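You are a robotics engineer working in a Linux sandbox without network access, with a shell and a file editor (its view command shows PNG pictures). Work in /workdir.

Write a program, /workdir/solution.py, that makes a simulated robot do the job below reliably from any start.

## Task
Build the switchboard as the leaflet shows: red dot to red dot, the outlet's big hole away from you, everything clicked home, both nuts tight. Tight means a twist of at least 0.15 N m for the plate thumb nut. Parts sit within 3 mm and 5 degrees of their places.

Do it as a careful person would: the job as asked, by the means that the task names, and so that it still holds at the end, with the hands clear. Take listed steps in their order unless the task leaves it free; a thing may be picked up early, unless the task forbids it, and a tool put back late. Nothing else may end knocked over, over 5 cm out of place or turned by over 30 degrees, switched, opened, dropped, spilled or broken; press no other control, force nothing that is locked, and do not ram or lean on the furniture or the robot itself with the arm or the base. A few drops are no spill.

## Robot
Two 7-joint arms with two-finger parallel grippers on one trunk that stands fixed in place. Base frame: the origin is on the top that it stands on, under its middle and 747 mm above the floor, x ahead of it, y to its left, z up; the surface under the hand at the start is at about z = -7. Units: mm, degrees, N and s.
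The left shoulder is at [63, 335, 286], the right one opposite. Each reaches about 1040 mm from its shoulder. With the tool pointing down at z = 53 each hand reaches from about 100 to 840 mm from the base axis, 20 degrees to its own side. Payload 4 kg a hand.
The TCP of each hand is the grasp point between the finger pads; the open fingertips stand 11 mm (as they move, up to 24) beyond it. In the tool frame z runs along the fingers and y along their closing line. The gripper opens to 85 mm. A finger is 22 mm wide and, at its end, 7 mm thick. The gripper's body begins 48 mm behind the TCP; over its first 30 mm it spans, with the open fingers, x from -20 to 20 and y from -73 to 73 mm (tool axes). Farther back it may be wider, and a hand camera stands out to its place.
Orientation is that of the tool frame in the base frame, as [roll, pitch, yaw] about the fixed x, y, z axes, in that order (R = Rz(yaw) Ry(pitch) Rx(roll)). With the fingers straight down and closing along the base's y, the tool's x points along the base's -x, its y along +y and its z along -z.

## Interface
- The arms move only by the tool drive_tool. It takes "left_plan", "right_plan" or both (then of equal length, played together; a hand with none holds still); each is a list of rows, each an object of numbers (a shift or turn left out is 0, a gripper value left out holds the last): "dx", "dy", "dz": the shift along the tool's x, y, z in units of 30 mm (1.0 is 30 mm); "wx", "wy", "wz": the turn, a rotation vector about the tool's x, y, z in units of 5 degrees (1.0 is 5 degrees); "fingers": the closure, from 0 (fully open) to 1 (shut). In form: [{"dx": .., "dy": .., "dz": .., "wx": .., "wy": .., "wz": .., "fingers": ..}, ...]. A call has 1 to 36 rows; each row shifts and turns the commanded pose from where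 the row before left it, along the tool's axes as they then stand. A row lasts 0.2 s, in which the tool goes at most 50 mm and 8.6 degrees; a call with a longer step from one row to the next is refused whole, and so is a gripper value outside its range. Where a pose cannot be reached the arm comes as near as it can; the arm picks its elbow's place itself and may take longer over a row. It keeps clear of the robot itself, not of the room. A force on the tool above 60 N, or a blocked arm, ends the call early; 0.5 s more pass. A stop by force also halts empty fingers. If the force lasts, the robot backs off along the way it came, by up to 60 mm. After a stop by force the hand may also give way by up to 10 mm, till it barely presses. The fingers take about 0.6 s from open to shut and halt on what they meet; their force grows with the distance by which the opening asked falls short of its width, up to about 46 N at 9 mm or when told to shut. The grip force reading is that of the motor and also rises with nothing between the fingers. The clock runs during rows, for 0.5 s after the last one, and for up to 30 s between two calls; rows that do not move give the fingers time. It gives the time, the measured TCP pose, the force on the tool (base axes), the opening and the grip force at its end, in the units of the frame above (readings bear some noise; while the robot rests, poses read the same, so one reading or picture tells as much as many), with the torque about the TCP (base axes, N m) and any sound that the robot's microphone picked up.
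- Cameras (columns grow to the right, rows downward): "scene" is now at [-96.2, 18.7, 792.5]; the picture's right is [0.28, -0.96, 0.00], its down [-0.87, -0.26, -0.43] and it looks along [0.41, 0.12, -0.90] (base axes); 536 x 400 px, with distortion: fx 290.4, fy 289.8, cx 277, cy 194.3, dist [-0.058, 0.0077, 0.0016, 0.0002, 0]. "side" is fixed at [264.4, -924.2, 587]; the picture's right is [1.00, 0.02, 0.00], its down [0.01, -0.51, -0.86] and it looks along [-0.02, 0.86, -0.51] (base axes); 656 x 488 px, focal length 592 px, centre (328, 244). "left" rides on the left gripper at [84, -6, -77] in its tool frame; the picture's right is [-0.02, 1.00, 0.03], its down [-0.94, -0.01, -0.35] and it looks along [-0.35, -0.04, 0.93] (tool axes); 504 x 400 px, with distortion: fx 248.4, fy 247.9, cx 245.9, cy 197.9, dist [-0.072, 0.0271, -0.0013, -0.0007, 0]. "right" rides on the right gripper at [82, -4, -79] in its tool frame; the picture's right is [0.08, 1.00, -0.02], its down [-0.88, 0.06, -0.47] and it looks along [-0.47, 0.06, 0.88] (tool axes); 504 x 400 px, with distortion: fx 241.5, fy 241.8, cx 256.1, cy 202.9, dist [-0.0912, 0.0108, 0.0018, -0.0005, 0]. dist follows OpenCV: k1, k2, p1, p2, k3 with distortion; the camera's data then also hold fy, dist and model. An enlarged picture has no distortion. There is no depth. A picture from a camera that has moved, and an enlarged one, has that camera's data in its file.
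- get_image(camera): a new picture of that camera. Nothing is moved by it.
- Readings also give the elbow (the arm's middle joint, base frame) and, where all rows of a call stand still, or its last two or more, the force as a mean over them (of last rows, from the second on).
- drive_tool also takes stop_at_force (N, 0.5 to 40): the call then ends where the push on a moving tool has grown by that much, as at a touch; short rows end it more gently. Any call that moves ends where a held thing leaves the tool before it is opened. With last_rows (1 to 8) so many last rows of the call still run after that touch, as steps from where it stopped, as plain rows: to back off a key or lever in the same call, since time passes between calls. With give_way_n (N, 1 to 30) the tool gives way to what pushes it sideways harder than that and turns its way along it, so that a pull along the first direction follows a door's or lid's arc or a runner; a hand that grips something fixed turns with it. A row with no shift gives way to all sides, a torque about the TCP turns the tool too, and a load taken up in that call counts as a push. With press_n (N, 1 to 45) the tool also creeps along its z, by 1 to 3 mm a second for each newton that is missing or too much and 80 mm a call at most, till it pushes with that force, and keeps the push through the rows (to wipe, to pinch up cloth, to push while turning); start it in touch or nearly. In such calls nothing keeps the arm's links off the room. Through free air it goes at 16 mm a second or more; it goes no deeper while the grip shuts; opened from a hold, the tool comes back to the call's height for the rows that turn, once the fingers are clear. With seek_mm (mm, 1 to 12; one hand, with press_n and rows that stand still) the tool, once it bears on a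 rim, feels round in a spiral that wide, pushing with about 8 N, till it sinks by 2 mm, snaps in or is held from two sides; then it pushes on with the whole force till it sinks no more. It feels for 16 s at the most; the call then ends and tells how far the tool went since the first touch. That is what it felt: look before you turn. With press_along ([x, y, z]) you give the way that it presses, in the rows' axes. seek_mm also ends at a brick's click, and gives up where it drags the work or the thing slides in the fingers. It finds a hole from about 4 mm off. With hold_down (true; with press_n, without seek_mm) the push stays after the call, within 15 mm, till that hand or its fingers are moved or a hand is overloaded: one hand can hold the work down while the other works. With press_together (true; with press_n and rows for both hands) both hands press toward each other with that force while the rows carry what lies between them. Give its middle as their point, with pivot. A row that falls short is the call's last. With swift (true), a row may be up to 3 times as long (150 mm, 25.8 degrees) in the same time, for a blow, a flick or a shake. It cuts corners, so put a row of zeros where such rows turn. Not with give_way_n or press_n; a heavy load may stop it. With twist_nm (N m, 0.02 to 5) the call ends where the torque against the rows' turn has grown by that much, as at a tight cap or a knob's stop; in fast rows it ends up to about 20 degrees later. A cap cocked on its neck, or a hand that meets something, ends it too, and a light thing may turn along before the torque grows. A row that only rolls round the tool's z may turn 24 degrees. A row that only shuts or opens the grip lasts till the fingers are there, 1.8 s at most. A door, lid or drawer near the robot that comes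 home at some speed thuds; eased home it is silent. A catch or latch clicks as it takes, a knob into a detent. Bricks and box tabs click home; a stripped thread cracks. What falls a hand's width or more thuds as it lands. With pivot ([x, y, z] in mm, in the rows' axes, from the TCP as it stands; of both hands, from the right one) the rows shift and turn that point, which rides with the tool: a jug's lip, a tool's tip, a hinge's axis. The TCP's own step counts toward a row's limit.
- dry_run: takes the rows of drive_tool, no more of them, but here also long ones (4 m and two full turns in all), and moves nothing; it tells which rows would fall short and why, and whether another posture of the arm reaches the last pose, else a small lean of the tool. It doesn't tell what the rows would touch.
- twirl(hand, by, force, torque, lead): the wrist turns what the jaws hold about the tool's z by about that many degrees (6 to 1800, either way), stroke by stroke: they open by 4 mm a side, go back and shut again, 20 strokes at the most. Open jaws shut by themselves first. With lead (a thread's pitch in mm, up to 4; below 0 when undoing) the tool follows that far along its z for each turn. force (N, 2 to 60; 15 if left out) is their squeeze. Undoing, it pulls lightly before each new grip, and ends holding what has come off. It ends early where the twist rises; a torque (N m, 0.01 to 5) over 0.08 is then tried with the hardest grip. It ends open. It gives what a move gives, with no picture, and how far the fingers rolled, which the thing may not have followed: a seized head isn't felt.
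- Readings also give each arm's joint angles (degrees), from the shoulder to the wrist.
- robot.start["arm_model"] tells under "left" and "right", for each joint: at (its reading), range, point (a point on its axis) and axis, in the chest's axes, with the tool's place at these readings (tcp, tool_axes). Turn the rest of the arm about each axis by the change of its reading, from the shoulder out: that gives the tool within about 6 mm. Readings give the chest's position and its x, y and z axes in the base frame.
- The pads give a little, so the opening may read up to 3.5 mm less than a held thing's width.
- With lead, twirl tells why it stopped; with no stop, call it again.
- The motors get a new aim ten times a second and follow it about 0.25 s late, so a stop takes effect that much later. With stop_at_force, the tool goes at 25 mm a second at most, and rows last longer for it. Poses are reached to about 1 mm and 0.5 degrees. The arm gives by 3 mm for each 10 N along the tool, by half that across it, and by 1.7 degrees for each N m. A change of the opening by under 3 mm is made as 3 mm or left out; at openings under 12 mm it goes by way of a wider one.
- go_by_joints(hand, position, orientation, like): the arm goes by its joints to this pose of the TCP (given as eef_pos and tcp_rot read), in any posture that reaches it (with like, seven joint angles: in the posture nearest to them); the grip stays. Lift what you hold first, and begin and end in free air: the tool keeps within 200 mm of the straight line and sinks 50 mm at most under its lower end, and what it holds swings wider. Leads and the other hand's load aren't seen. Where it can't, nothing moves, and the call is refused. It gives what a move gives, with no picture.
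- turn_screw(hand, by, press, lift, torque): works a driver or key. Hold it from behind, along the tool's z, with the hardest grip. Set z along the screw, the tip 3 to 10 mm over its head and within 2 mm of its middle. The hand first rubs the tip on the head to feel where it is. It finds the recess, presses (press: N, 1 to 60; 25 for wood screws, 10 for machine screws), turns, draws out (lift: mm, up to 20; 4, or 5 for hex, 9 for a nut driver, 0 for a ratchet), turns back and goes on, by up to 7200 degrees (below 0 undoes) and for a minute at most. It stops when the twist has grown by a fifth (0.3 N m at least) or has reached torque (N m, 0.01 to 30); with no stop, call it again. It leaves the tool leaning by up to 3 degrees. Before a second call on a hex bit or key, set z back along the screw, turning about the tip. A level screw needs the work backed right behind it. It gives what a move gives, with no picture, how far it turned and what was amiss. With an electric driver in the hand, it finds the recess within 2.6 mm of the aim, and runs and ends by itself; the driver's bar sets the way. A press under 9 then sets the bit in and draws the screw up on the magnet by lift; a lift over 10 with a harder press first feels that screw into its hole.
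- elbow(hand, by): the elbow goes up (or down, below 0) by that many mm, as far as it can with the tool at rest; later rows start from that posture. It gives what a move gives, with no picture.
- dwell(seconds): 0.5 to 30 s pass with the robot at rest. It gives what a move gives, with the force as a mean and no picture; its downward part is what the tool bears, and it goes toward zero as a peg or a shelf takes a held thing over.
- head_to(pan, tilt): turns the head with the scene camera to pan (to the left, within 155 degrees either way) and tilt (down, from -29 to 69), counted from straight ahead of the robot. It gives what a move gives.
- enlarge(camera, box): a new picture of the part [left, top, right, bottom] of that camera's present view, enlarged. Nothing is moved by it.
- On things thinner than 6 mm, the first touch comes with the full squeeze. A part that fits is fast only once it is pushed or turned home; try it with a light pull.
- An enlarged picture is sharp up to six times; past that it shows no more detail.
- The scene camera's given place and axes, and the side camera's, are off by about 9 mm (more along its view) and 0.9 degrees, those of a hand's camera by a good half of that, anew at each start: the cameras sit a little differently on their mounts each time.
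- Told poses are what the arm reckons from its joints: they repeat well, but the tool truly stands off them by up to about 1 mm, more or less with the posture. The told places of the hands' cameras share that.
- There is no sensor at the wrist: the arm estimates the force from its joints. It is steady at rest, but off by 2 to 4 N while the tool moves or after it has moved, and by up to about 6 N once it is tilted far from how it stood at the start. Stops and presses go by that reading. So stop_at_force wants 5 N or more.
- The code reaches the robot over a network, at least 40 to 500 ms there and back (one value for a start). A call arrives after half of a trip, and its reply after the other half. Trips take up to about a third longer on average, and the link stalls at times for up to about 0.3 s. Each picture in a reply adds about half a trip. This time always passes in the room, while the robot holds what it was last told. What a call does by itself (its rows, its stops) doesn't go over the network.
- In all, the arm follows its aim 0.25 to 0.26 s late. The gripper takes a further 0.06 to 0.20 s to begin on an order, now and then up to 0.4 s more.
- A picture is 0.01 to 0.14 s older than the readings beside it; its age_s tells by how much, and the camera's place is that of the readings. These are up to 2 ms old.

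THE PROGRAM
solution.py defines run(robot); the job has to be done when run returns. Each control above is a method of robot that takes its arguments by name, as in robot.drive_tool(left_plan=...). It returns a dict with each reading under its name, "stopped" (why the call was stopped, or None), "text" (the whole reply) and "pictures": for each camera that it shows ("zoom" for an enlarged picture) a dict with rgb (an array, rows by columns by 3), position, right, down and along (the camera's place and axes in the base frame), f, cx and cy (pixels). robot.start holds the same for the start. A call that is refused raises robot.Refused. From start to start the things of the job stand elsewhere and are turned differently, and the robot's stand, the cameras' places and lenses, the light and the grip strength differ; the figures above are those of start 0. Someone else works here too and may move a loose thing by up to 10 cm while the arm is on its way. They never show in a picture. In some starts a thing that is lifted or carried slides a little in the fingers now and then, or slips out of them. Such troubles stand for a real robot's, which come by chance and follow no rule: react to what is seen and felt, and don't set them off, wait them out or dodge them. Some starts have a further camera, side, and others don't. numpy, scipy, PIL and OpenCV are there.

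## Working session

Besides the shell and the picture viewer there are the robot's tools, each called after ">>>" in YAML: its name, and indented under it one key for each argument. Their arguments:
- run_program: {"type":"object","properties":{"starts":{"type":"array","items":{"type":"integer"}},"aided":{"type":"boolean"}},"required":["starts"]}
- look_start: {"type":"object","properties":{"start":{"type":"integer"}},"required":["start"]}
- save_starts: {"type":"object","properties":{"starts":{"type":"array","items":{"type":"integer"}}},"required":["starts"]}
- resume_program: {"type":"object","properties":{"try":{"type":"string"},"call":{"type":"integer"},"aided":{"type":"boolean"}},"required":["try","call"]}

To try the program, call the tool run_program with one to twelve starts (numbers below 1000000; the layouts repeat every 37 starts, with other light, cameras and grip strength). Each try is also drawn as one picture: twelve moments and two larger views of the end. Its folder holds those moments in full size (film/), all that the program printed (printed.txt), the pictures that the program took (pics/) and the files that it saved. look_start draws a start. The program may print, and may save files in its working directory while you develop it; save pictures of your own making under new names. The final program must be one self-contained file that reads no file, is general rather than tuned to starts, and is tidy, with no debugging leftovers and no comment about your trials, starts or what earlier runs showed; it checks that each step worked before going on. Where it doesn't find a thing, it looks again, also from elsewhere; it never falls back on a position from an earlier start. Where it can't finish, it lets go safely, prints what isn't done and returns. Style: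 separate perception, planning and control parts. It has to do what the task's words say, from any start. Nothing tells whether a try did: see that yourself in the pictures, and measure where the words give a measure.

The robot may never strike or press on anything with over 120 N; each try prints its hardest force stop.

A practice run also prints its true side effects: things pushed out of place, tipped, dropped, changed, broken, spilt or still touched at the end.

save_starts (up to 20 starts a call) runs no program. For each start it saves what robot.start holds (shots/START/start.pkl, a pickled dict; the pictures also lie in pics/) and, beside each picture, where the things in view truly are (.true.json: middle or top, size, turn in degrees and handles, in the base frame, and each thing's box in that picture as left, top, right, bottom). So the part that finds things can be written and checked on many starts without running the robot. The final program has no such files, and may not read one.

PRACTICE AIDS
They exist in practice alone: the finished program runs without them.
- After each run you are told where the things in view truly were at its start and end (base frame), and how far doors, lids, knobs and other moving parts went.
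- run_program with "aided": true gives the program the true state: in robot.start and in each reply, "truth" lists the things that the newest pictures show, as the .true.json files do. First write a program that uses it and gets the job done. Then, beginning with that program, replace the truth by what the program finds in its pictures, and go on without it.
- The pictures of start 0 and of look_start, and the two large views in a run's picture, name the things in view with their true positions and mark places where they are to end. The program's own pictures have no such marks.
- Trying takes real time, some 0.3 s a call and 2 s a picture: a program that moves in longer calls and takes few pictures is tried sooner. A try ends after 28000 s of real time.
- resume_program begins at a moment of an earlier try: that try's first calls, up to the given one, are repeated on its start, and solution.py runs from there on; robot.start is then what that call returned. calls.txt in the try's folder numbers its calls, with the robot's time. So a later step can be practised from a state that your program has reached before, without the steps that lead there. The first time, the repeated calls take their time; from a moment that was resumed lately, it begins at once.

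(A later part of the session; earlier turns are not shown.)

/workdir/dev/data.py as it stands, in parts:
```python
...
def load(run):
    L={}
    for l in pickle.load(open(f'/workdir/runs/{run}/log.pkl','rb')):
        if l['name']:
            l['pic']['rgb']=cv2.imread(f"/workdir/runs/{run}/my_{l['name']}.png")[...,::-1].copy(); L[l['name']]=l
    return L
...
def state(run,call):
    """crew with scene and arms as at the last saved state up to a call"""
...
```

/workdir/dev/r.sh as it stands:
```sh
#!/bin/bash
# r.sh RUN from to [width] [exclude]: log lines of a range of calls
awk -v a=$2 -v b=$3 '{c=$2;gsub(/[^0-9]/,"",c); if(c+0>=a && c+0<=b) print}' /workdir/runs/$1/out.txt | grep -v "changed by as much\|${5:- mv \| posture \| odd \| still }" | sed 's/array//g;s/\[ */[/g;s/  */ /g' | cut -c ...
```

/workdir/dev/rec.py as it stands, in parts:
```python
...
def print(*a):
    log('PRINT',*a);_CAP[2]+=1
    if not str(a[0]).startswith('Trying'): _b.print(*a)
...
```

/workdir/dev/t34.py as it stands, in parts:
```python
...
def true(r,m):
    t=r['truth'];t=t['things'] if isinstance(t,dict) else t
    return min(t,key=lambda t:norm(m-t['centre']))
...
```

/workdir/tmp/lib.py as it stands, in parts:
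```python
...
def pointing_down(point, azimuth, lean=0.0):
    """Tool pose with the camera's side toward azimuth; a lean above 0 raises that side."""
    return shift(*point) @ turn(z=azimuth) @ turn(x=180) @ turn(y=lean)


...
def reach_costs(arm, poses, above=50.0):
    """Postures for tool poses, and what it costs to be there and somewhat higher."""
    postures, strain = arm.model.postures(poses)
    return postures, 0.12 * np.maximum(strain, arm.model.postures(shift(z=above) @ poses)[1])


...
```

```bash
cd /workdir && cat src/k_kin.py src/l_room.py; dev/r.sh 025_start13 440 467 230 "NOFOLLOW\|odd" | tail -12; dev/r.sh 025_start13 716 741 230 "NOFOLLOW\|odd\|move switch" | tail -22
```

```text
# =============================================================================
# Planning
# =============================================================================

class ArmModel:
    """Kinematics of one arm, from the model that the robot tells."""

    SWIVELS = np.radians([0.0, 15, -15, 30, -30])[:, None]

    def __init__(self, model, chest):
        self.low, self.high = np.array(model["range"], float).T
        self.points, self.axes = np.zeros((7, 3)), np.zeros((7, 3))
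        frame = chest.copy()
        for i, (point, axis) in enumerate(zip(np.array(model["point"]), np.array(model["axis"]))):
            self.points[i], self.axes[i] = apply(frame, point), unit(frame[:3, :3] @ axis)
            frame = frame @ shift(*point) @ turn(*(-axis * model["at"][i])) @ shift(*-point)
        tool = shift(*model["tcp"])
        tool[:3, :3] = Rotation.from_matrix(np.array(model["tool_axes"]).T).as_matrix()
        self.tool = frame @ tool
        self.shoulder = np.array([*self.points[0, :2], self.points[1, 2]])
        self.upper, self.fore = np.diff(self.points[[1, 3, 5], 2])
        self.hand = self.tool[2, 3] - self.points[5, 2]
        self.signs = np.sign(self.axes.sum(axis=1))

    def forward(self, postures):
        """Tool poses for rows of joint angles."""
        frames = np.eye(4)
        for point, axis, angles in zip(self.points, self.axes, postures.T):
            frames = frames @ turns(np.outer(angles, axis), point) @ shift(*-point)
        return frames @ self.tool

    def postures(self, poses):
        """For each tool pose the easiest elbow-up posture and its strain, which is inf out of reach."""
        reach = (poses[:, :3, 3] - self.hand * poses[:, :3, 2] - self.shoulder)[:, None]
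        span, along = norm(reach)[..., None], unit(reach)
        foot = (self.upper ** 2 - self.fore ** 2 + span ** 2) / (2 * span)
        above = unit(UP - along * along[..., 2:])
        out = above * np.cos(self.SWIVELS) + np.cross(along, above) * np.sin(self.SWIVELS)
        elbow = foot * along + np.sqrt(np.maximum(self.upper ** 2 - foot ** 2, 1.0)) * out
        upper, fore = unit(elbow), unit(reach - elbow)
        hinge = unit(np.cross(upper, fore))
        shoulder = self._zyz(np.stack([np.cross(hinge, upper), hinge, upper], -1))
        shoulder = np.where(np.abs(shoulder[..., 2:]) > 90, shoulder * [1, -1, 1] + [180, 0, 180], shoulder)
        wrist = np.stack([np.cross(hinge, fore), hinge, fore], -2) @ poses[:, None, :3, :3] @ self.tool[:3, :3].T
        bend = angle_between(upper, fore)[..., None]
        postures = wrap(np.concatenate([shoulder, bend, self._zyz(wrist)], -1) * self.signs)
        strain = self.strain(postures) + self._crowding(elbow, reach)
        return postures[np.arange(len(poses)), strain.argmin(axis=1)], strain.min(axis=1)

    def strain(self, postures):
        """How awkward postures are: near a stop, nearly stretched, or with twisted links."""
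        room = np.minimum(postures - self.low, self.high - postures)
        room[..., 3] = np.minimum(room[..., 3] * 3, (postures[..., 3] - 14) / 1.5)
        room[..., 5] = np.minimum(room[..., 5], postures[..., 5] - 10)
        margin = room.min(axis=-1)
        twist = 0.3 * np.abs(postures[..., 2]) + 0.1 * np.abs(postures[..., 4])
        return np.where(margin < 1.5, np.inf, 3 * np.maximum(0, 20 - margin) + twist)

    def _crowding(self, elbow, reach):
        """The strain of links near the head's post or the other arm, as they are or with the elbow at its highest."""
        links = [0.8 * elbow, *(elbow + share * (reach - elbow) for share in (0, 0.33, 0.67, 1))]
        x, y, z = np.moveaxis(self.shoulder + links, -1, 0)
        to_post, to_arm = np.hypot(x - 10 + z / 4, y), np.hypot(x - self.shoulder[0], y + self.shoulder[1]) - 20
        distance = np.minimum(to_post, to_arm).min(axis=0)
        distance = np.minimum(distance, distance[:, :1])
        return np.where(distance < 115, np.inf, np.maximum(170 - distance, 0))

    def stretched(self, posture):
        """A like posture with the hand pointing down, well away from the column."""
        return np.array([posture[0] - posture[2] / 2, 22, 0, 108, 0, 50, posture[6]])

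    @staticmethod
    def effort(before, after):
        """About how many seconds it takes from one posture to another."""
        return np.max(np.abs(after - before) / [25, 25, 80, 25, 40, 40, 40], axis=-1)

    @staticmethod
    def _zyz(frames):
        return np.degrees(np.stack([np.arctan2(frames[..., 1, 2], frames[..., 0, 2]),
                                    np.arccos(np.clip(frames[..., 2, 2], -1, 1)),
                                    np.arctan2(frames[..., 2, 1], -frames[..., 2, 0])], -1))


class Room:
    """How high things stand at each place of the table."""

    WRIST = np.outer(np.linspace(-175, -340, 8), UP)

    def __init__(self, scene, without=None):
        self.level, self.heights = scene.level, scene.heights(without)
        self._grown = {}

    def headroom(self, points, radius):
        """How far points are above all that stands within radius of them."""
        if radius not in self._grown:
            steps = round(radius / Plan.CELL)
            square = round(0.41 * steps)
            cross = cv2.getStructuringElement(cv2.MORPH_CROSS, (3, 3))
            self._grown[radius] = cv2.dilate(cv2.dilate(self.heights, cross, iterations=steps - square),
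                                             np.ones((2 * square + 1,) * 2))
        return points[..., 2] - Plan.at(self._grown[radius], points)

    def finger_room(self, poses, width, radius=2):
        return self.headroom(apply(poses, hand_points(round(width))[0]), radius).min(axis=-1)

    def hand_room(self, poses, width):
        """Room to spare under the hand's body and the wrist."""
        return np.minimum(self.headroom(apply(poses, hand_points(round(width))[1]), 6).min(axis=-1) - 5,
                          self.headroom(apply(poses, self.WRIST), 58).min(axis=-1) - 55)

    def spare(self, poses, width, load=None):
        """Room under all of the hand and under what it holds."""
        spare = np.minimum(self.finger_room(poses, width, 6), self.hand_room(poses, width) + 5)
        if load:
            spare = np.minimum(spare, self.headroom(apply(poses @ load.within, load.kind.skin), 6).min(axis=-1))
        return spare

    def in_sight(self, eyes, target):
        """Whether nothing stands between eyes and a target, or the top of what stands there."""
        target = target - min(self.headroom(target, 2), 0) * UP
        line = target + (eyes - target)[:, None] * np.linspace(0.05, 1, 60)[:, None]
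        return self.headroom(line, 2).min(axis=-1) > 0


def routes(arm, room, goal):
    """Ways for an arm's tool to a goal that clear the room, the lowest first.

    Each follows the joints from one posture to the other, so that none runs into a stop,
    and begins and ends straight up or down.
    """
    model, start = arm.model, arm.aim
    (posture,), (strain,) = model.postures(goal[None])
    if strain == np.inf:
        return
    first, last = model.stretched(arm.joints), model.stretched(posture)
    high_ways = []
    for vias in ([], [first], [last], [first, last]):
        poses = joint_path(model, [arm.joints, *vias, posture], start, goal)
        natural = np.maximum(poses[:, 2, 3], min(start[2, 3], goal[2, 3]))
        least = poses[:, 2, 3] - room.spare(poses, arm.width, arm.load) + 12
        least[[0, -1]] = np.maximum(least, natural)[[0, -1]]
        for floor in [least] * bool(arm.load) + [np.maximum(least, natural)]:
            way = [*lifted(poses, floor, 25.0 if arm.load else 40.0), goal]
            if least.max() < max(start[2, 3], goal[2, 3]) + 70:
                yield way
            else:
                high_ways.append((floor.max(), way))
    yield from (way for _, way in sorted(high_ways, key=lambda entry: entry[0]))


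def joint_path(model, postures, start, goal):
    """Closely spaced tool poses through some postures, made to begin at start and end at goal."""
    poses = model.forward(np.vstack([np.linspace(before, after, int(40 * model.effort(before, after)) + 2)
                                     for before, after in zip(postures, postures[1:])]))
    share = np.linspace(0, 1, len(poses))[:, None]
    off = inverse(poses[[0, -1]]) @ np.array([start, goal])
    weights = np.hstack([1 - share, share])
    return poses @ turns(weights @ turn_of(off), weights @ off[:, :3, 3])


def lifted(poses, floor, step):
    """The poses in steps of about one row, at heights that rise once over a floor and sink again."""
    def steps():
        between = inverse(poses[:-1]) @ poses[1:]
        return norm(between[:, :3, 3]), norm(turn_of(between))

    lengths, angles = steps()
    way = np.append(0, np.cumsum(lengths + 2 * angles))
    heights = np.max(floor - 0.6 * np.maximum(np.abs(way[:, None] - way) - 25, 0), axis=1)
    poses = poses.copy()
    poses[:, 2, 3] = np.minimum(np.maximum.accumulate(heights), np.maximum.accumulate(heights[::-1])[::-1])
    lengths, angles = steps()
    rows = np.append(0, np.cumsum(np.maximum(lengths / step, angles / 7.5) + 1e-6))
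    marks = np.interp(np.linspace(0, rows[-1], int(rows[-1]) + 2), rows, np.arange(len(rows)))[1:-1]
    between = [blend(poses[int(mark)], poses[int(mark) + 1], mark % 1) for mark in marks]
    return [poses[0], poses[0], *between, poses[-1], poses[-1]]


class Viewpoints:
    """A spread of tool poses from which an arm's camera has a free view of a target."""

    def __init__(self, arm, room, target, distances, lowest_angle=24.0):
        draw = functools.partial(np.random.default_rng(0).uniform, size=1200)
        angles = np.column_stack([draw(0, 360), draw(155, 205), draw(-28, 32)])
        poses = poses_of(Rotation.from_euler("ZXY", angles, degrees=True))
        slopes = np.tan(np.radians([draw(-lowest_angle, -2), draw(-26, 26), draw(45, 45)])).T
        outward = -np.einsum("nij,nj->ni", poses[:, :3, :3], unit(slopes))
        eyes = target + outward * draw(*distances)[:, None]
        poses[:, :3, 3] = eyes - poses[:, :3, :3] @ arm.lens.eye
        postures, strain = arm.model.postures(poses)
        strain += np.abs(postures[:, 2]) / 2 + np.maximum(12 - postures[:, 1], 0)
        strain += np.maximum(postures[:, 0] - 70, 0) / 2 + np.maximum(postures[:, 3] - 125, 0)
        good = np.flatnonzero((strain < 60) & (outward[:, 2] > 0.55) & (poses[:, 2, 3] > room.level + 90)
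                              & ((poses[:, 0, 3] > -30) | (arm.side * poses[:, 1, 3] > 330))
                              & (norm(poses[:, :2, 3] - arm.model.shoulder[:2]) > 150) & room.in_sight(eyes, target))
        body = apply(poses[good], hand_points(85)[1][::4])
        good = good[(room.finger_room(poses[good], 85, 6) > 25) & (room.hand_room(poses[good], 85) > 20)
                    & (room.headroom(body, 24).min(axis=-1, initial=99) > 10)]
        self.arm, self.poses, self.postures, self.strain = arm, poses[good], postures[good], strain[good]
        self.outward, self.eyes = outward[good], eyes[good]

    def ranked(self, penalty):
        """The poses, those first that are soon reached and have a low penalty."""
        cost = self.arm.model.effort(self.arm.joints, self.postures) + 0.06 * self.strain + penalty
        return self.poses[np.argsort(cost)]

    def unlike(self, views, target):
        """Steep poses first if there are no views yet, else those from a new direction."""
        if not views:
            return self.ranked(0.3 * np.maximum(angle_between(self.outward, UP) - 12, 0))
        novelty = np.min([angle_between(self.outward, view.eye - target) for view in views], axis=0)
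        return self.ranked(0.4 * np.maximum(42 - novelty, 0))

    def most_varied(self, views):
        """Poses that differ most from these views in place and in turn."""
        axes = (self.poses @ self.arm.lens.pose)[:, :3, :3]
        novelty = np.min([norm(self.eyes - view.eye) / 3 + angle_between(axes[..., 2], view.pose[:3, 2])
                          + angle_between(axes[..., 0], view.pose[:3, 0]) / 2 for view in views], axis=0)
        return self.ranked(-0.15 * novelty)


def sweep_pose(arm, bearing, height=330.0):
    """A pose high over the table, so many degrees round to the arm's own side."""
    place = arm.model.shoulder + 380 * turn(z=arm.side * bearing)[:3, 0]
    return pointing_down([*place[:2], height], arm.side * (bearing + 90))
[929 c450] move switch left 12.2 [540. 386. 14.2] lean 28 w 40 60 togo 0.0
[938 c452] mv left travel 26 [294.1 352.3 79.1] err [-1.6 -0.2 -1.4] 0.52 [1 33 -24 129 39 51 5]
[939 c454] confirm [0.1 -0.4 0. ] [0. 0. -0.] m 0.81 s 0.99 T [-0.1 0.3 -0.1] tilt 90
[941 c455] mv left trim 1 [295.6 352. 53. ] err [-0.3 -0.1 -0.5] 0.22 [3 37 -21 130 43 47 0]
[946 c457] grip 0.1 [0.4 -0.5 -0.4] [-0.7 -0.6 -1.1] 36.7
[949 c459] mv left rise 1 [295.3 352.3 49.8] err [-0.6 0.2 -0.7] 0.23 [3 37 -21 130 44 46 0]
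[955 c461] mv left travel 23 [541.9 402.3 48. ] err [-0.8 1.3 -0.5] 0.26 [-55 88 -63 59 14 86 113]
[956 c462] mv left trim 1 [542.8 401.1 39.1] err [0.1 0.1 0.6] 0.26 [-54 89 -63 59 14 86 113]
[960 c463] laid True [0.4 -0.2 0.1] [1.4 1.7 0.5]
[963 c465] mv left rise 1 [542.8 400.7 83.6] err [0.2 -0.3 0. ] 0.28 [-55 85 -64 60 11 88 110]
[963 c465] ADVANCE switch [540. 386. 15.4] rss 251 cpu 60
[963 c465] move switch left 2.7 final lean 0 w 40 60 togo 0.0
[1183 c717] confirm [-0.3 0. 0. ] [0. -0. -0.1] m 0.81 s 0.88 T [-0.3 0. -0.6] tilt 0
[1185 c718] mv left trim 1 [542.3 400.9 57.1] err [-0.1 -0.4 0.1] 0.21 [-54 86 -60 59 9 87 114]
[1190 c720] grip 0.1 [-0.6 -0. -0.4] [1.3 2.8 -0.1] 36.6
[1193 c722] mv left rise 1 [542.3 401.1 54.3] err [-0.2 -0.2 0.3] 0.11 [-54 86 -61 59 11 87 114]
[1199 c724] mv left travel 23 [542.5 400.9 49. ] err [-0.1 0.2 -0.3] 0.33 [-54 87 -60 59 10 87 115]
[1200 c725] mv left trim 1 [542.9 400.7 39.8] err [0.3 0. 0.5] 0.48 [-54 87 -60 59 10 86 115]
[1204 c726] laid False [0.3 0.2 -0.1] [0.1 2. 2. ]
[1208 c728] mv left rise 1 [542.4 401.1 82.1] err [-0.2 0.4 0.8] 0.36 [-54 83 -61 61 8 87 112]
[1208 c728] ADVANCE switch [540. 386. 15.4] rss 251 cpu 133
[1217 c731] mv left travel 36 [541. 389.2 95.8] err [0.6 0.8 1.1] 0.39 [-7 37 0 95 0 47 -73]
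[1218 c733] confirm [0.4 0.3 0. ] [-0. 0.1 0.3] m 0.81 s 1.00 T [-0.6 0.3 -0.6] tilt 0
[1220 c734] mv left trim 1 [540.5 389. 68. ] err [-0.4 0.2 0.3] 0.20 [-7 40 0 96 0 43 -73]
[1225 c736] grip 0.1 [-0.6 -0.5 0.3] [-0.5 0.7 -0.2] 36.5
[1228 c738] mv left rise 1 [541.3 389.3 65.1] err [0.5 0.5 0.4] 0.11 [-7 40 -1 96 1 42 -74]
[1232 c740] .. stopped in row 13 (left hand): the held thing left the tool; the commanded pose is now the measured one
[1232 c740] mv left travel 28 [497.1 164.8 64.7] err [188.8 204. -53. ] 94.72 [8 40 -19 100 19 42 -43]
[1232 c740] PRINT Trying again: the switch slipped in the left hand.
[1234 c741] mv left rise 1 [496.4 164.9 98.6] err [-0.6 0.1 0.4] 0.14 [7 37 -20 98 17 47 -42]
```

```bash
cd /workdir && export OMP_NUM_THREADS=1 && grep -a "move nut" runs/02[235]*/out.txt | grep -v "lean 0" | cut -c1-140; cat > dev/t43.py <<'E'
from data import *
c=state('025_start13',1200)
xs=np.arange(200,361,20);ys=np.arange(-460,461,20)
for x in xs[::-1]:
    row=''
    for y in ys[::-1]:
        k=0
        for i,a in enumerate(c.arms):
            P=np.array([pointing_down([x,y,90],az) for az in range(0,360,45)])
            k+=np.isfinite(reach_costs(a,P)[1]).any()*(i+1)
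        row+='.LRB'[k]
    print(x,row)
E
python dev/t43.py; python - <<'E'
import json,glob
for s in range(20):
    for f in glob.glob(f'/workdir/shots/{s}/pics/*scene*.true.json')[:1]:
        t=json.load(open(f));t=t['things'] if isinstance(t,dict) else t
        g=[x for x in t if x['name'] in('module grid','face plate')]
        print(s,[round(sum((x.get('centre') or x.get('middle'))[i] for x in g)/len(g)) for i in (0,1)],len(g),end='; ')
E
grep -ah -m1 -o 'box \[.*' runs/02[235]*/out.txt | sed 's/  */ /g' | tr '\n' ';'
```

```text
runs/022_start2/out.txt:[1624 c897] move nut right 9.0 [300.  -22.   -7.3] lean 11 w 23 43 togo 0.0
runs/022_start2/out.txt:[1624 c901] move nut right 9.0 [300.  -22.   -7.3] lean 11 w 23 43 togo 0.0
runs/022_start2/out.txt:[1624 c905] move nut right 9.5 [132.    2.   -7.3] lean 11 w 23 43 togo 0.0
runs/022_start2/out.txt:[1624 c909] move nut right 9.5 [132.    2.   -7.3] lean 11 w 23 43 togo 0.0
runs/022_start2/out.txt:[1624 c913] move nut right 10.1 [540.   26.   -7.3] lean 11 w 23 43 togo 0.0
runs/022_start2/out.txt:[1624 c917] move nut right 10.1 [540.   26.   -7.3] lean 11 w 23 43 togo 0.0
runs/022_start2/out.txt:[1624 c921] move nut right 10.1 [540.   26.   -7.3] lean 11 w 23 43 togo 0.0
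runs/022_start2/out.txt:[1624 c925] move nut right 10.1 [540.   26.   -7.3] lean 11 w 23 43 togo 0.0
runs/022_start2/out.txt:[1630 c930] move nut right 8.0 [300.  -22.   -7.3] lean 11 w 23 43 togo 0.0
runs/022_start2/out.txt:[1630 c934] move nut right 8.0 [300.  -22.   -7.3] lean 11 w 23 43 togo 0.0
runs/022_start2/out.txt:[1630 c938] move nut right 8.5 [132.    2.   -7.3] lean 11 w 23 43 togo 0.0
runs/022_start2/out.txt:[1630 c942] move nut right 8.5 [132.    2.   -7.3] lean 11 w 23 43 togo 0.0
runs/022_start2/out.txt:[1630 c946] move nut right 9.1 [540.   26.   -7.3] lean 11 w 23 43 togo 0.0
runs/022_start2/out.txt:[1630 c950] move nut right 9.1 [540.   26.   -7.3] lean 11 w 23 43 togo 0.0
runs/022_start2/out.txt:[1630 c954] move nut right 9.1 [540.   26.   -7.3] lean 11 w 23 43 togo 0.0
runs/022_start2/out.txt:[1630 c958] move nut right 9.1 [540.   26.   -7.3] lean 11 w 23 43 togo 0.0
runs/022_start2/out.txt:[1638 c963] move nut right 8.3 [300.  -22.   -7.3] lean 11 w 23 43 togo 0.0
runs/022_start2/out.txt:[1638 c967] move nut right 8.5 [300.  -22.   -7.3] lean 11 w 23 43 togo 0.0
runs/022_start2/out.txt:[1638 c971] move nut right 8.8 [132.    2.   -7.3] lean 11 w 23 43 togo 0.0
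runs/022_start2/out.txt:[1638 c975] move nut right 9.0 [132.    2.   -7.3] lean 11 w 23 43 togo 0.0
runs/022_start2/out.txt:[1638 c979] move nut right 9.4 [540.   26.   -7.3] lean 11 w 23 43 togo 0.0
runs/022_start2/out.txt:[1638 c983] move nut right 9.4 [540.   26.   -7.3] lean 11 w 23 43 togo 0.0
runs/022_start2/out.txt:[1638 c987] move nut right 9.5 [540.   26.   -7.3] lean 11 w 23 43 togo 0.0
runs/022_start2/out.txt:[1638 c991] move nut right 9.5 [540.   26.   -7.3] lean 11 w 23 43 togo 0.0
runs/022_start2/out.txt:[1646 c996] move nut right 10.8 [300.  -22.   -7.3] lean 21 w 23 43 togo 0.0
runs/022_start8/out.txt:[1983 c985] move nut right 13.9 [ 276.  -574.    -9.2] lean 62 w 24 44 togo 0.0
runs/022_start8/out.txt:[2029 c1018] move nut right 11.7 [ 300.  -574.    -9.2] lean 28 w 24 44 togo 0.0
runs/023_start1/out.txt:[1734 c835] move nut left 14.3 final lean 4 w 21 41 togo 0.0
runs/023_start3/out.txt:[1552 c891] move nut left 6.5 [132.    2.   -4.9] lean 11 w 23 43 togo 0.0
runs/023_start4/out.txt:[1721 c889] move nut left 6.3 [156.  -22.   -4.8] lean 11 w 23 43 togo 0.0
runs/023_start5/out.txt:[1791 c1023] move nut left 36.6 [229.4 226.    9.9] lean 28 w 22 42 togo 1.0
runs/023_start5/out.txt:[1828 c1040] move nut left 11.9 [204.  218.   -1.3] lean 28 w 22 42 togo 0.0
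runs/023_start5/out.txt:[2010 c1157] move nut left 42.3 [ 603.9 -286.     9.9] lean 28 w 22 42 togo 1.0
runs/023_start5/out.txt:[2189 c1255] move nut right 18.5 [ 636.  -262.    -1.3] lean 28 w 22 42 togo 0.0
runs/025_start10/out.txt:[1981 c920] move nut left 10.2 [ 156.  -190.    -9.2] lean 21 w 20 40 togo 0.0
runs/025_start12/out.txt:[1949 c905] move nut right 7.2 [ 204.  -622.    -2.2] lean 21 w 21 41 togo 0.0
runs/025_start13/out.txt:[2370 c1191] move nut right 15.9 final lean 4 w 22 42 togo 0.0
runs/025_start13/out.txt:[2588 c1226] move nut left 1.6 final lean 1 w 22 42 togo 0.0
runs/025_start7/out.txt:[1720 c853] move nut left 15.1 final lean 4 w 23 43 togo 0.0
360 LLLLLLLLBBBBBBBBBBBBBBBBBBBBBBBBBBBBBBBRRRRRRRR
340 LLLLLLLBBBBBBBBBBBBBBBBBBBBBBBBBBBBBBBBBRRRRRRR
320 LLLLLLLBBBBBBBBBBBBBBBBBBBBBBBBBBBBBBBBBRRRRRRR
300 LLLLLLLBBBBBBBBBBBBBBBBBBBBBBBBBBBBBBBBBRRRRRRR
280 LLLLLLBBBBBBBBBBBBBBBBBBBBBBBBBBBBBBBBBBBRRRRRR
260 LLL...RRRRRBBBBBBBBBBBBBBBBBBBBBBBBBLLLLL...RRR
240 L.....RRRRRRRBBBBBBBBBBBBBBBBBBBBBLLLLLLL.....R
220 .....RRRRRRRRRBBBBBBBBBBBBBBBBBBBLLLLLLLLL.....
200 .....RRRRRRRRRRBBBBBBBBBBBBBBBBBLLLLLLLLLL.....
0 [452, 30] 2; 1 [459, -92] 2; 2 [430, 232] 2; 3 [420, 116] 2; 4 [497, -215] 2; 5 [454, -47] 2; 6 [444, 12] 2; 7 [402, -76] 2; 8 [496, -211] 2; 9 [470, -6] 2; 10 [456, 60] 2; 11 [402, -38] 2; 12 [440, -198] 2; 13 [460, -34] 2; 14 [430, 19] 2; 15 [426, 30] 2; 16 [430, -133] 2; 17 [452, 132] 2; 18 [442, -249] 2; 19 [427, 160] 2; box [296.4 264.9 39.7] -96.18 1.0215 0.96;box [291.4 168.6 43.8] -96.74 1.0509 0.95;box [ 338. -227.8 40. ] -83.62 1.0698 0.95;box [282. 85.6 36.2] -96.72 0.9409 0.98;box [282.7 61.9 39.1] -83.58 0.9998 0.92;box [ 317.9 -113.2 33.8] -83.71 0.9402 0.97;box [291.1 168.3 43.4] -96.7 1.0505 0.94;box [ 322.4 -209.2 43. ] -84.8 1.0373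 0.97;box [316.1 -57. 44.7] -87.23 0.9989 0.93;box [300.5 31.4 40.8] -91.9 1.0728 0.95;box [289.8 49.2 33. ] -84.83 0.9157 0.94;box [255.5 -30.7 38.1] -95.66 1.03 0.94;box [ 293.6 -233.3 42.1] -90.12 0.9607 0.92;box [307.6 -47.1 43.9] -88.49 0.9907 0.96;box [315.9 -57.1 44.9] -87.29 0.9998 0.93;box [275.3 -74.3 42.1] -86.49 1.0455 0.94;
```

```bash
cd /workdir && sed -n '463,467p' runs/025_start13/calls.txt | cut -c1-150; cat > solution.py <<'E'
def run(robot):
    def show(r): print(r['time'], r['left_eef_pos'], r['left_tcp_rot'], r['left_joint angles'], r['left_elbow'], r.get('stopped'))
    show(robot.start)
    for by in (100, 100, 100, -200, 400):
        try:
            r = robot.elbow(hand='left', by=by); show(r)
        except robot.Refused as e:
            print('refused', e)
    print(r['text'][:300])
E
```

```text
463 959.9 s drive_tool
464 961.4 s drive_tool
465 963.2 s drive_tool
466 963.6 s dry_run
467 964.0 s dry_run
```

>>> resume_program:
  try: "025_start13"
  call: 465
  aided: true

```text
start 13: the program ran to its end; ended at 976 s after 5 calls; force stops 0; side effects: none; picture: runs/026_start13/film.png
truly, at the start (base frame, mm): module grid middle [452.0, 179.0, 13.0], turned -86.0 degrees; face plate middle [469.0, -248.0, 13.0], turned -81.0 degrees; fuse module middle [217.0, 313.0, 10.0], turned -137.0 degrees; indicator module middle [337.0, 263.0, 10.0], turned -114.0 degrees; outlet module middle [200.0, -137.0, 14.0], turned -130.0 degrees; switch module middle [256.0, -523.0, 10.0], turned 163.0 degrees; switch module middle [290.0, 364.0, 10.0], turned 116.0 degrees; switch module middle [182.0, -446.0, 10.0], turned -149.0 degrees; switch module middle [381.0, 478.0, 10.0], turned -54.0 degrees; switch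 module middle [388.0, 123.0, 10.0], turned -179.0 degrees; bell push module middle [482.0, -499.0, 10.0], turned 161.0 degrees; fan regulator module middle [97.0, 171.0, 19.0], turned 0.0 degrees; fuse carrier middle [288.0, -325.0, 6.0], turned -67.0 degrees; regulator cap middle [164.0, -36.0, 7.0], turned 116.0 degrees; plate thumb nut middle [144.0, 205.0, 7.0], turned -123.0 degrees; plate thumb nut middle [276.0, -400.0, 7.0], turned -53.0 degrees
truly, at the end (base frame, mm): module grid middle [308.0, -48.0, 49.0], turned -89.0 degrees; face plate middle [469.0, -248.0, 13.0], turned -81.0 degrees; fuse module middle [305.0, 81.0, 54.0], turned -88.0 degrees; indicator module middle [305.0, 58.0, 54.0], turned -89.0 degrees; outlet module middle [306.0, 22.0, 52.0], turned -89.0 degrees; switch module middle [256.0, -523.0, 10.0], turned 163.0 degrees; switch module middle [541.0, 386.0, 16.0], turned 80.0 degrees; switch module middle [182.0, -446.0, 10.0], turned -149.0 degrees; switch module middle [381.0, 478.0, 10.0], turned -54.0 degrees; switch module middle [307.0, -13.0, 54.0], turned -89.0 degrees; bell push module middle [482.0, -499.0, 10.0], turned 161.0 degrees; fan regulator module middle [97.0, 171.0, 19.0], turned 0.0 degrees; fuse carrier middle [288.0, -325.0, 6.0], turned -67.0 degrees; regulator cap middle [164.0, -36.0, 7.0], turned 116.0 degrees; plate thumb nut middle [144.0, 205.0, 7.0], turned -123.0 degrees; plate thumb nut middle [276.0, -400.0, 7.0], turned -53.0 degrees
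963.2 [543.4, 400.7, 84.3] [179.6, -61.8, -99.6] [-55.1, 85.0, -64.6, 60.5, 11.7, 88.3, 110.8] [292.1, 678.0, 328.1] None
965.7 [543.7, 401.0, 84.5] [179.6, -61.9, -99.6] [-41.6, 71.2, -20.8, 61.3, -25.6, 91.9, 136.1] [354.0, 598.2, 423.9] None
967.1 [543.5, 401.0, 84.3] [179.5, -61.9, -99.6] [-38.5, 70.1, -13.4, 61.6, -31.2, 93.9, 139.7] [365.8, 580.0, 430.0] None
968.6 [543.7, 400.7, 84.4] [179.6, -61.9, -99.6] [-33.8, 69.1, -2.4, 61.9, -39.2, 97.3, 144.7] [384.1, 553.0, 435.9] None
972.5 [543.3, 400.9, 84.0] [179.5, -61.9, -99.6] [-57.1, 97.4, -91.1, 60.4, 35.5, 94.7, 95.3] [277.1, 686.9, 238.2] None
976.3 [543.7, 400.9, 84.6] [179.6, -61.9, -99.7] [-37.2, 69.7, -10.3, 61.7, -33.5, 94.8, 141.2] [371.0, 573.0, 433.0] None
time: 976.3
left_eef_pos: [543.7, 400.9, 84.6]
left_tcp_rot: [179.6, -61.9, -99.7]
left_ft_force: [0.6, 1.9, -0.2]
left_moment: [-0.43, 0.06, 0.07]
left_width: 59.5
left_finger_force: 0.0
left_joint angles: [-37.2, 69.7, -10.3, 61.7, -33.5, 94.8, 141.2]
left_elbow: [371.0, 573.0, 433.0]
left hand ou
```

```bash
cd /workdir && cat mk.sh; cat dev/rec.py
```

```text
#!/bin/bash
# offline library and development solution
cd /workdir
( cat src/[a-z]_*.py; echo; echo "def log(*a): print('   ',*a)"; echo "def check(s): return ''" ) > tmp/lib.py
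cat src/[a-z]_*.py dev/rec.py "$@" > solution.py
python -m pyflakes solution.py 2>/dev/null | grep -v "^solution.py:.*_" ; python -m py_compile solution.py


# ---- development only: log and record views
import sys as _sys, pickle as _pickle, time as _time, builtins as _b, resource as _res, traceback as _tb
_out=open('out.txt','w',buffering=1); np.set_printoptions(suppress=True,precision=1,linewidth=200)
_LINK=[None];_VIEWS=open('views.pkl','wb');_N=[0];_TRUTH=[[]];_CREW=[None]
_NAME={'fuse module':'fuse','indicator module':'indicator','outlet module':'outlet','switch module':'switch','bell push module':'bell push','fan regulator module':'regulator','fuse carrier':'carrier','regulator cap':'cap','plate thumb nut':'nut','module grid':'grid','face plate':'plate'}
_CAP=[4500,7,0]
_acc=Fitter.accept
def _ac(self,part,step): _acc(self,part,step);_CAP[2]=0;log('ACCEPT',step.name)
Fitter.accept=_ac
def log(*a):
    t=_LINK[0].reading['time'] if _LINK[0] else 0
    _b.print(f'[{t:.0f} c{_N[0]}]',*a,file=_out)
def print(*a):
    log('PRINT',*a);_CAP[2]+=1
    if not str(a[0]).startswith('Trying'): _b.print(*a)
def check(s):
    m=apply(s.pose,s.kind.middle)
    if not _TRUTH[0]: return ''
    t=min(_TRUTH[0],key=lambda t:norm(m-t['centre']));n=_NAME.get(t['name'],t['name'])
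    return f"T{'' if n==s.kind.name else ' WRONG '+n} {m-t['centre']} tilt {t.get('tilt')}" if norm(m-t['centre'])<25 else 'T none'
_call=Link.call
def _c(self,control,**k):
    _LINK[0]=self;_N[0]+=1
    if self.reading['time']>_CAP[0] or _CAP[2]>_CAP[1]: raise SystemExit('dev cap')
    try: r=_call(self,control,**k)
    except Trouble as e: log(' REFUSED',str(e)[:200]);raise
    self.last=r
    if r.get('truth') is not None and r.get('pictures'):
        t=r['truth'];_TRUTH[0]=t['things'] if isinstance(t,dict) else t
    if control not in('enlarge','get_image','dry_run'):
        ex=[x[:230] for x in r['text'].split('\n') if x and not x.startswith(('left_','right_','chest','head pan','time','left j','right j','truth','stops so far'))]
        if ex: log('  ..',*ex)
    return r
Link.call=_c
_photo=Arm.photograph
def _p(self,*a,**k):
    v=_photo(self,*a,**k);v.id=_N[0];r=self.link.last
    cv2.imwrite(f'v{v.id:04d}.png',v.rgb[...,::-1],[cv2.IMWRITE_PNG_COMPRESSION,1])
    f=_sys._getframe(1);tag=[]
    while f and len(tag)<8: tag.append(f.f_code.co_name);f=f.f_back
    sc=_CREW[0].scene if _CREW[0] else None
    _pickle.dump(dict(id=v.id,arm=self.name,tag=tag,pic={k:x for k,x in r['pictures']['zoom'].items() if k!='rgb'},tool=self.pose,width=self.width,joints=self.joints,pose=v.pose,args=a,truth=r.get('truth'),time=self.link.reading['time'],
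      load=self.load and (self.load.kind.name,self.load.within),scale=sc and sc.box.kind.scale,level=sc and sc.level,parts=sc and [(p.kind.name,p.pose,p.fitted) for p in sc.parts],palette=self.palette and vars(self.palette)),_VIEWS);_VIEWS.flush()
    return v
Arm.photograph=_p
_move=Arm.move
def _m(self,*a,**k):
    try: _move(self,*a,**k)
    finally: log(' mv',self.name,_sys._getframe(1).f_code.co_name,len(a),self.pose[:3,3],'err',self.pose[:3,3]-a[-1][:3,3],'%.2f'%gap(self.pose,a[-1])[1],self.joints.astype(int))
Arm.move=_m
_tp=Arm.take_posture
def _t(self,p):
    _tp(self,p);log(' posture',self.name,self.joints.astype(int),'err',self.pose[:3,3]-p[:3,3])
Arm.take_posture=_t
_cf=Arm.can_follow
def _f(self,poses):
    r=_cf(self,poses)
    if not r: log(' NOFOLLOW',self.name,len(poses),poses[-1][:3,3],str(self.link.last.get(f'{self.name} hand would fall short'))[:200])
    return r
Arm.can_follow=_f
_ci=Crew.__init__
def _i(self,robot): _ci(self,robot);_CREW[0]=self
Crew.__init__=_i
def _state(name):
    c=_CREW[0];sc=c.scene
    _pickle.dump(dict(call=_N[0],scale=sc.box.kind.scale,level=sc.level,parts=[(p.kind.name,p.pose,p.fitted) for p in sc.parts],lost=[(p.kind.name,p.pose,p.fitted) for p in sc.lost],working=c.working and c.working.name,
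      arms={a.name:dict(mount=a.calibration.mount,zeros=a.calibration.zeros,palette=vars(a.palette),aim=a.aim,joints=a.joints,lens=a.lens.pose) for a in c.arms}),open(name,'wb'))
_adv=Fitter.advance
def _a(self,part,step,whim):
    if not hasattr(self,'saved'):
        self.saved=1;np.savez_compressed('maps.npz',furniture=self.scene.furniture,top=self.scene.top,free=self.scene.free)
    _state(f's{_N[0]:04d}.pkl')
    log('ADVANCE',step.name,part.middle,'rss',_res.getrusage(0).ru_maxrss//1024,'cpu',round(_time.process_time()))
    return _adv(self,part,step,whim)
Fitter.advance=_a
_run=run
def run(robot):
    _pickle.dump({k:v for k,v in robot.start.items() if k!='pictures'},open('start.pkl','wb'))
    try: _run(robot)
    except SystemExit: print('DEV CAP')
    except Exception: log(_tb.format_exc());raise
    log('END rss',_res.getrusage(0).ru_maxrss//1024,'cpu',round(_time.process_time()))
```

```bash
cd /workdir && sed -n 1,40p src/d_calib.py; ls dev; grep -n "class Palette" -A32 src/*.py | cut -d- -f3- | head -50
```

```text
def match_patch(image, patch, near, reach):
    """Sub-pixel corner (row, column) of a patch in an image, and how well it matches."""
    low = np.maximum(np.rint(near).astype(int) - reach, 0)
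    window = image[low[0]:low[0] + patch.shape[0] + 2 * reach, low[1]:low[1] + patch.shape[1] + 2 * reach]
    if np.any(np.array(window.shape) < np.array(patch.shape) + 2):
        return near, 0.0
    score = cv2.matchTemplate(window, patch, cv2.TM_CCOEFF_NORMED)
    row, col = np.add(np.unravel_index(score[1:-1, 1:-1].argmax(), score[1:-1, 1:-1].shape), 1)
    offset = [peak_offset(*score[row - 1:row + 2, col]), peak_offset(*score[row, col - 1:col + 2])]
    return low + [row, col] + offset, score[row, col]


def peak_offset(before, peak, after):
    return np.clip(0.5 * (before - after) / np.minimum(before - 2 * peak + after, -1e-9), -0.5, 0.5)


def track_lettering(views, label):
    """Pixels of the same bits of the label's lettering in each view (NaN where not seen)."""
    step, side = 0.25, 48
    grid = level_grid(label, (-85, 85), (-55, 55), step)
    inks = []
    for view in views:
        pixels = view.project(grid)
        plan = view.sample(view.rgb.astype(np.float32).mean(axis=2), pixels)
        ink = cv2.morphologyEx(plan, cv2.MORPH_BLACKHAT, np.ones((13, 13), np.uint8))
        ink -= cv2.morphologyEx(ink, cv2.MORPH_OPEN, np.ones((45, 1), np.uint8))
        inks.append(cv2.GaussianBlur(ink * view.shows(pixels, 3), (0, 0), 1.2))
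    inked = cv2.boxFilter(inks[0], -1, (side, 8 * side))[len(grid) // 2]
    start = np.array([len(grid) // 2 - 4 * side, np.argmax(inked[side:-side]) + side // 2])
    strip = inks[0][start[0]:start[0] + 8 * side, start[1]:start[1] + side]
    tracks = np.full((len(views), 8, 2), np.nan)
    for i, (view, ink) in enumerate(zip(views, inks)):
        found, _ = match_patch(ink, strip, start, 80)
        for k in range(8):
            corner, score = match_patch(ink, strip[k * side:(k + 1) * side], found + [k * side, 0], 10)
            if score > 0.8:
                middle = grid[0, 0] + label[:3, :2] @ (corner + (side - 1) / 2) * step
                tracks[i, k] = view.project(middle)
base0.py
data.py
e1.py
e2.py
exp.py
l.sh
mon.sh
mont.py
p.sh
r.sh
rec.py
sub.py
t1.py
t10.py
t11.py
t12.py
t13.py
t14.py
t15.py
t16.py
t17.py
t18.py
t19.py
t2.py
t20.py
t21.py
t22.py
t23.py
t3.py
t30.py
t31.py
t32.py
t33.py
t34.py
t35.py
t36.py
t37.py
t38.py
t39.py
t4.py
t40.py
t41.py
t42.py
t43.py
t5.py
t6.py
t7.py
t8.py
t9.py
tab.py
v.py
src/c_view.py:107:class Palette:
    """How a camera shows the table top and plain grey, which it sees on the arms' columns."""

    def __init__(self, views):
        def tints(points):
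            return np.vstack([view.pick(tint(cv2.blur(view.rgb, (3, 3))), pixels[view.shows(pixels, 2)])
                              for view in views for pixels in [view.project(points)]])

        columns = list(itertools.product((45, 60, 75), (-345, -330, -315, 315, 330, 345), range(50, 200, 10)))
        self.grey = np.median(tints(columns), axis=0) * np.float32([0, 1, 1])
        top = tints(level_grid(np.eye(4), (0, 450), (-450, 450), 8).reshape(-1, 3)) - self.grey
        self.table = np.median(top[top[:, 1] > np.percentile(top[:, 1], 70) / 2], axis=0)


class Colours:
    """What the pixels of a view look like; `table` and `wood` are shares from 0 to 1."""

    def __init__(self, view):
        smooth = cv2.GaussianBlur(view.rgb.astype(np.float32), (0, 0), 1.0)
        level, self.blue, self.green = cv2.split(tint(smooth) - view.palette.grey)
        usual_level, table_blue, table_green = view.palette.table
        hue = ramp(self.blue, 0.4 * table_blue, 0.65 * table_blue) * ramp(np.abs(self.green - table_green), 0.14, 0.08)
        sure = (hue > 0.99) & view.clear
        self.light = level - (np.median(level[sure]) if sure.sum() > 2000 else usual_level)
        self.table = hue * ramp(self.light, -1.5, -1.1) * ramp(self.blue, table_blue + 0.3, table_blue + 0.15)
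        self.wood = ramp(self.blue, -0.15, -0.3) * ramp(np.abs(self.green + 0.03), 0.3, 0.2)
```

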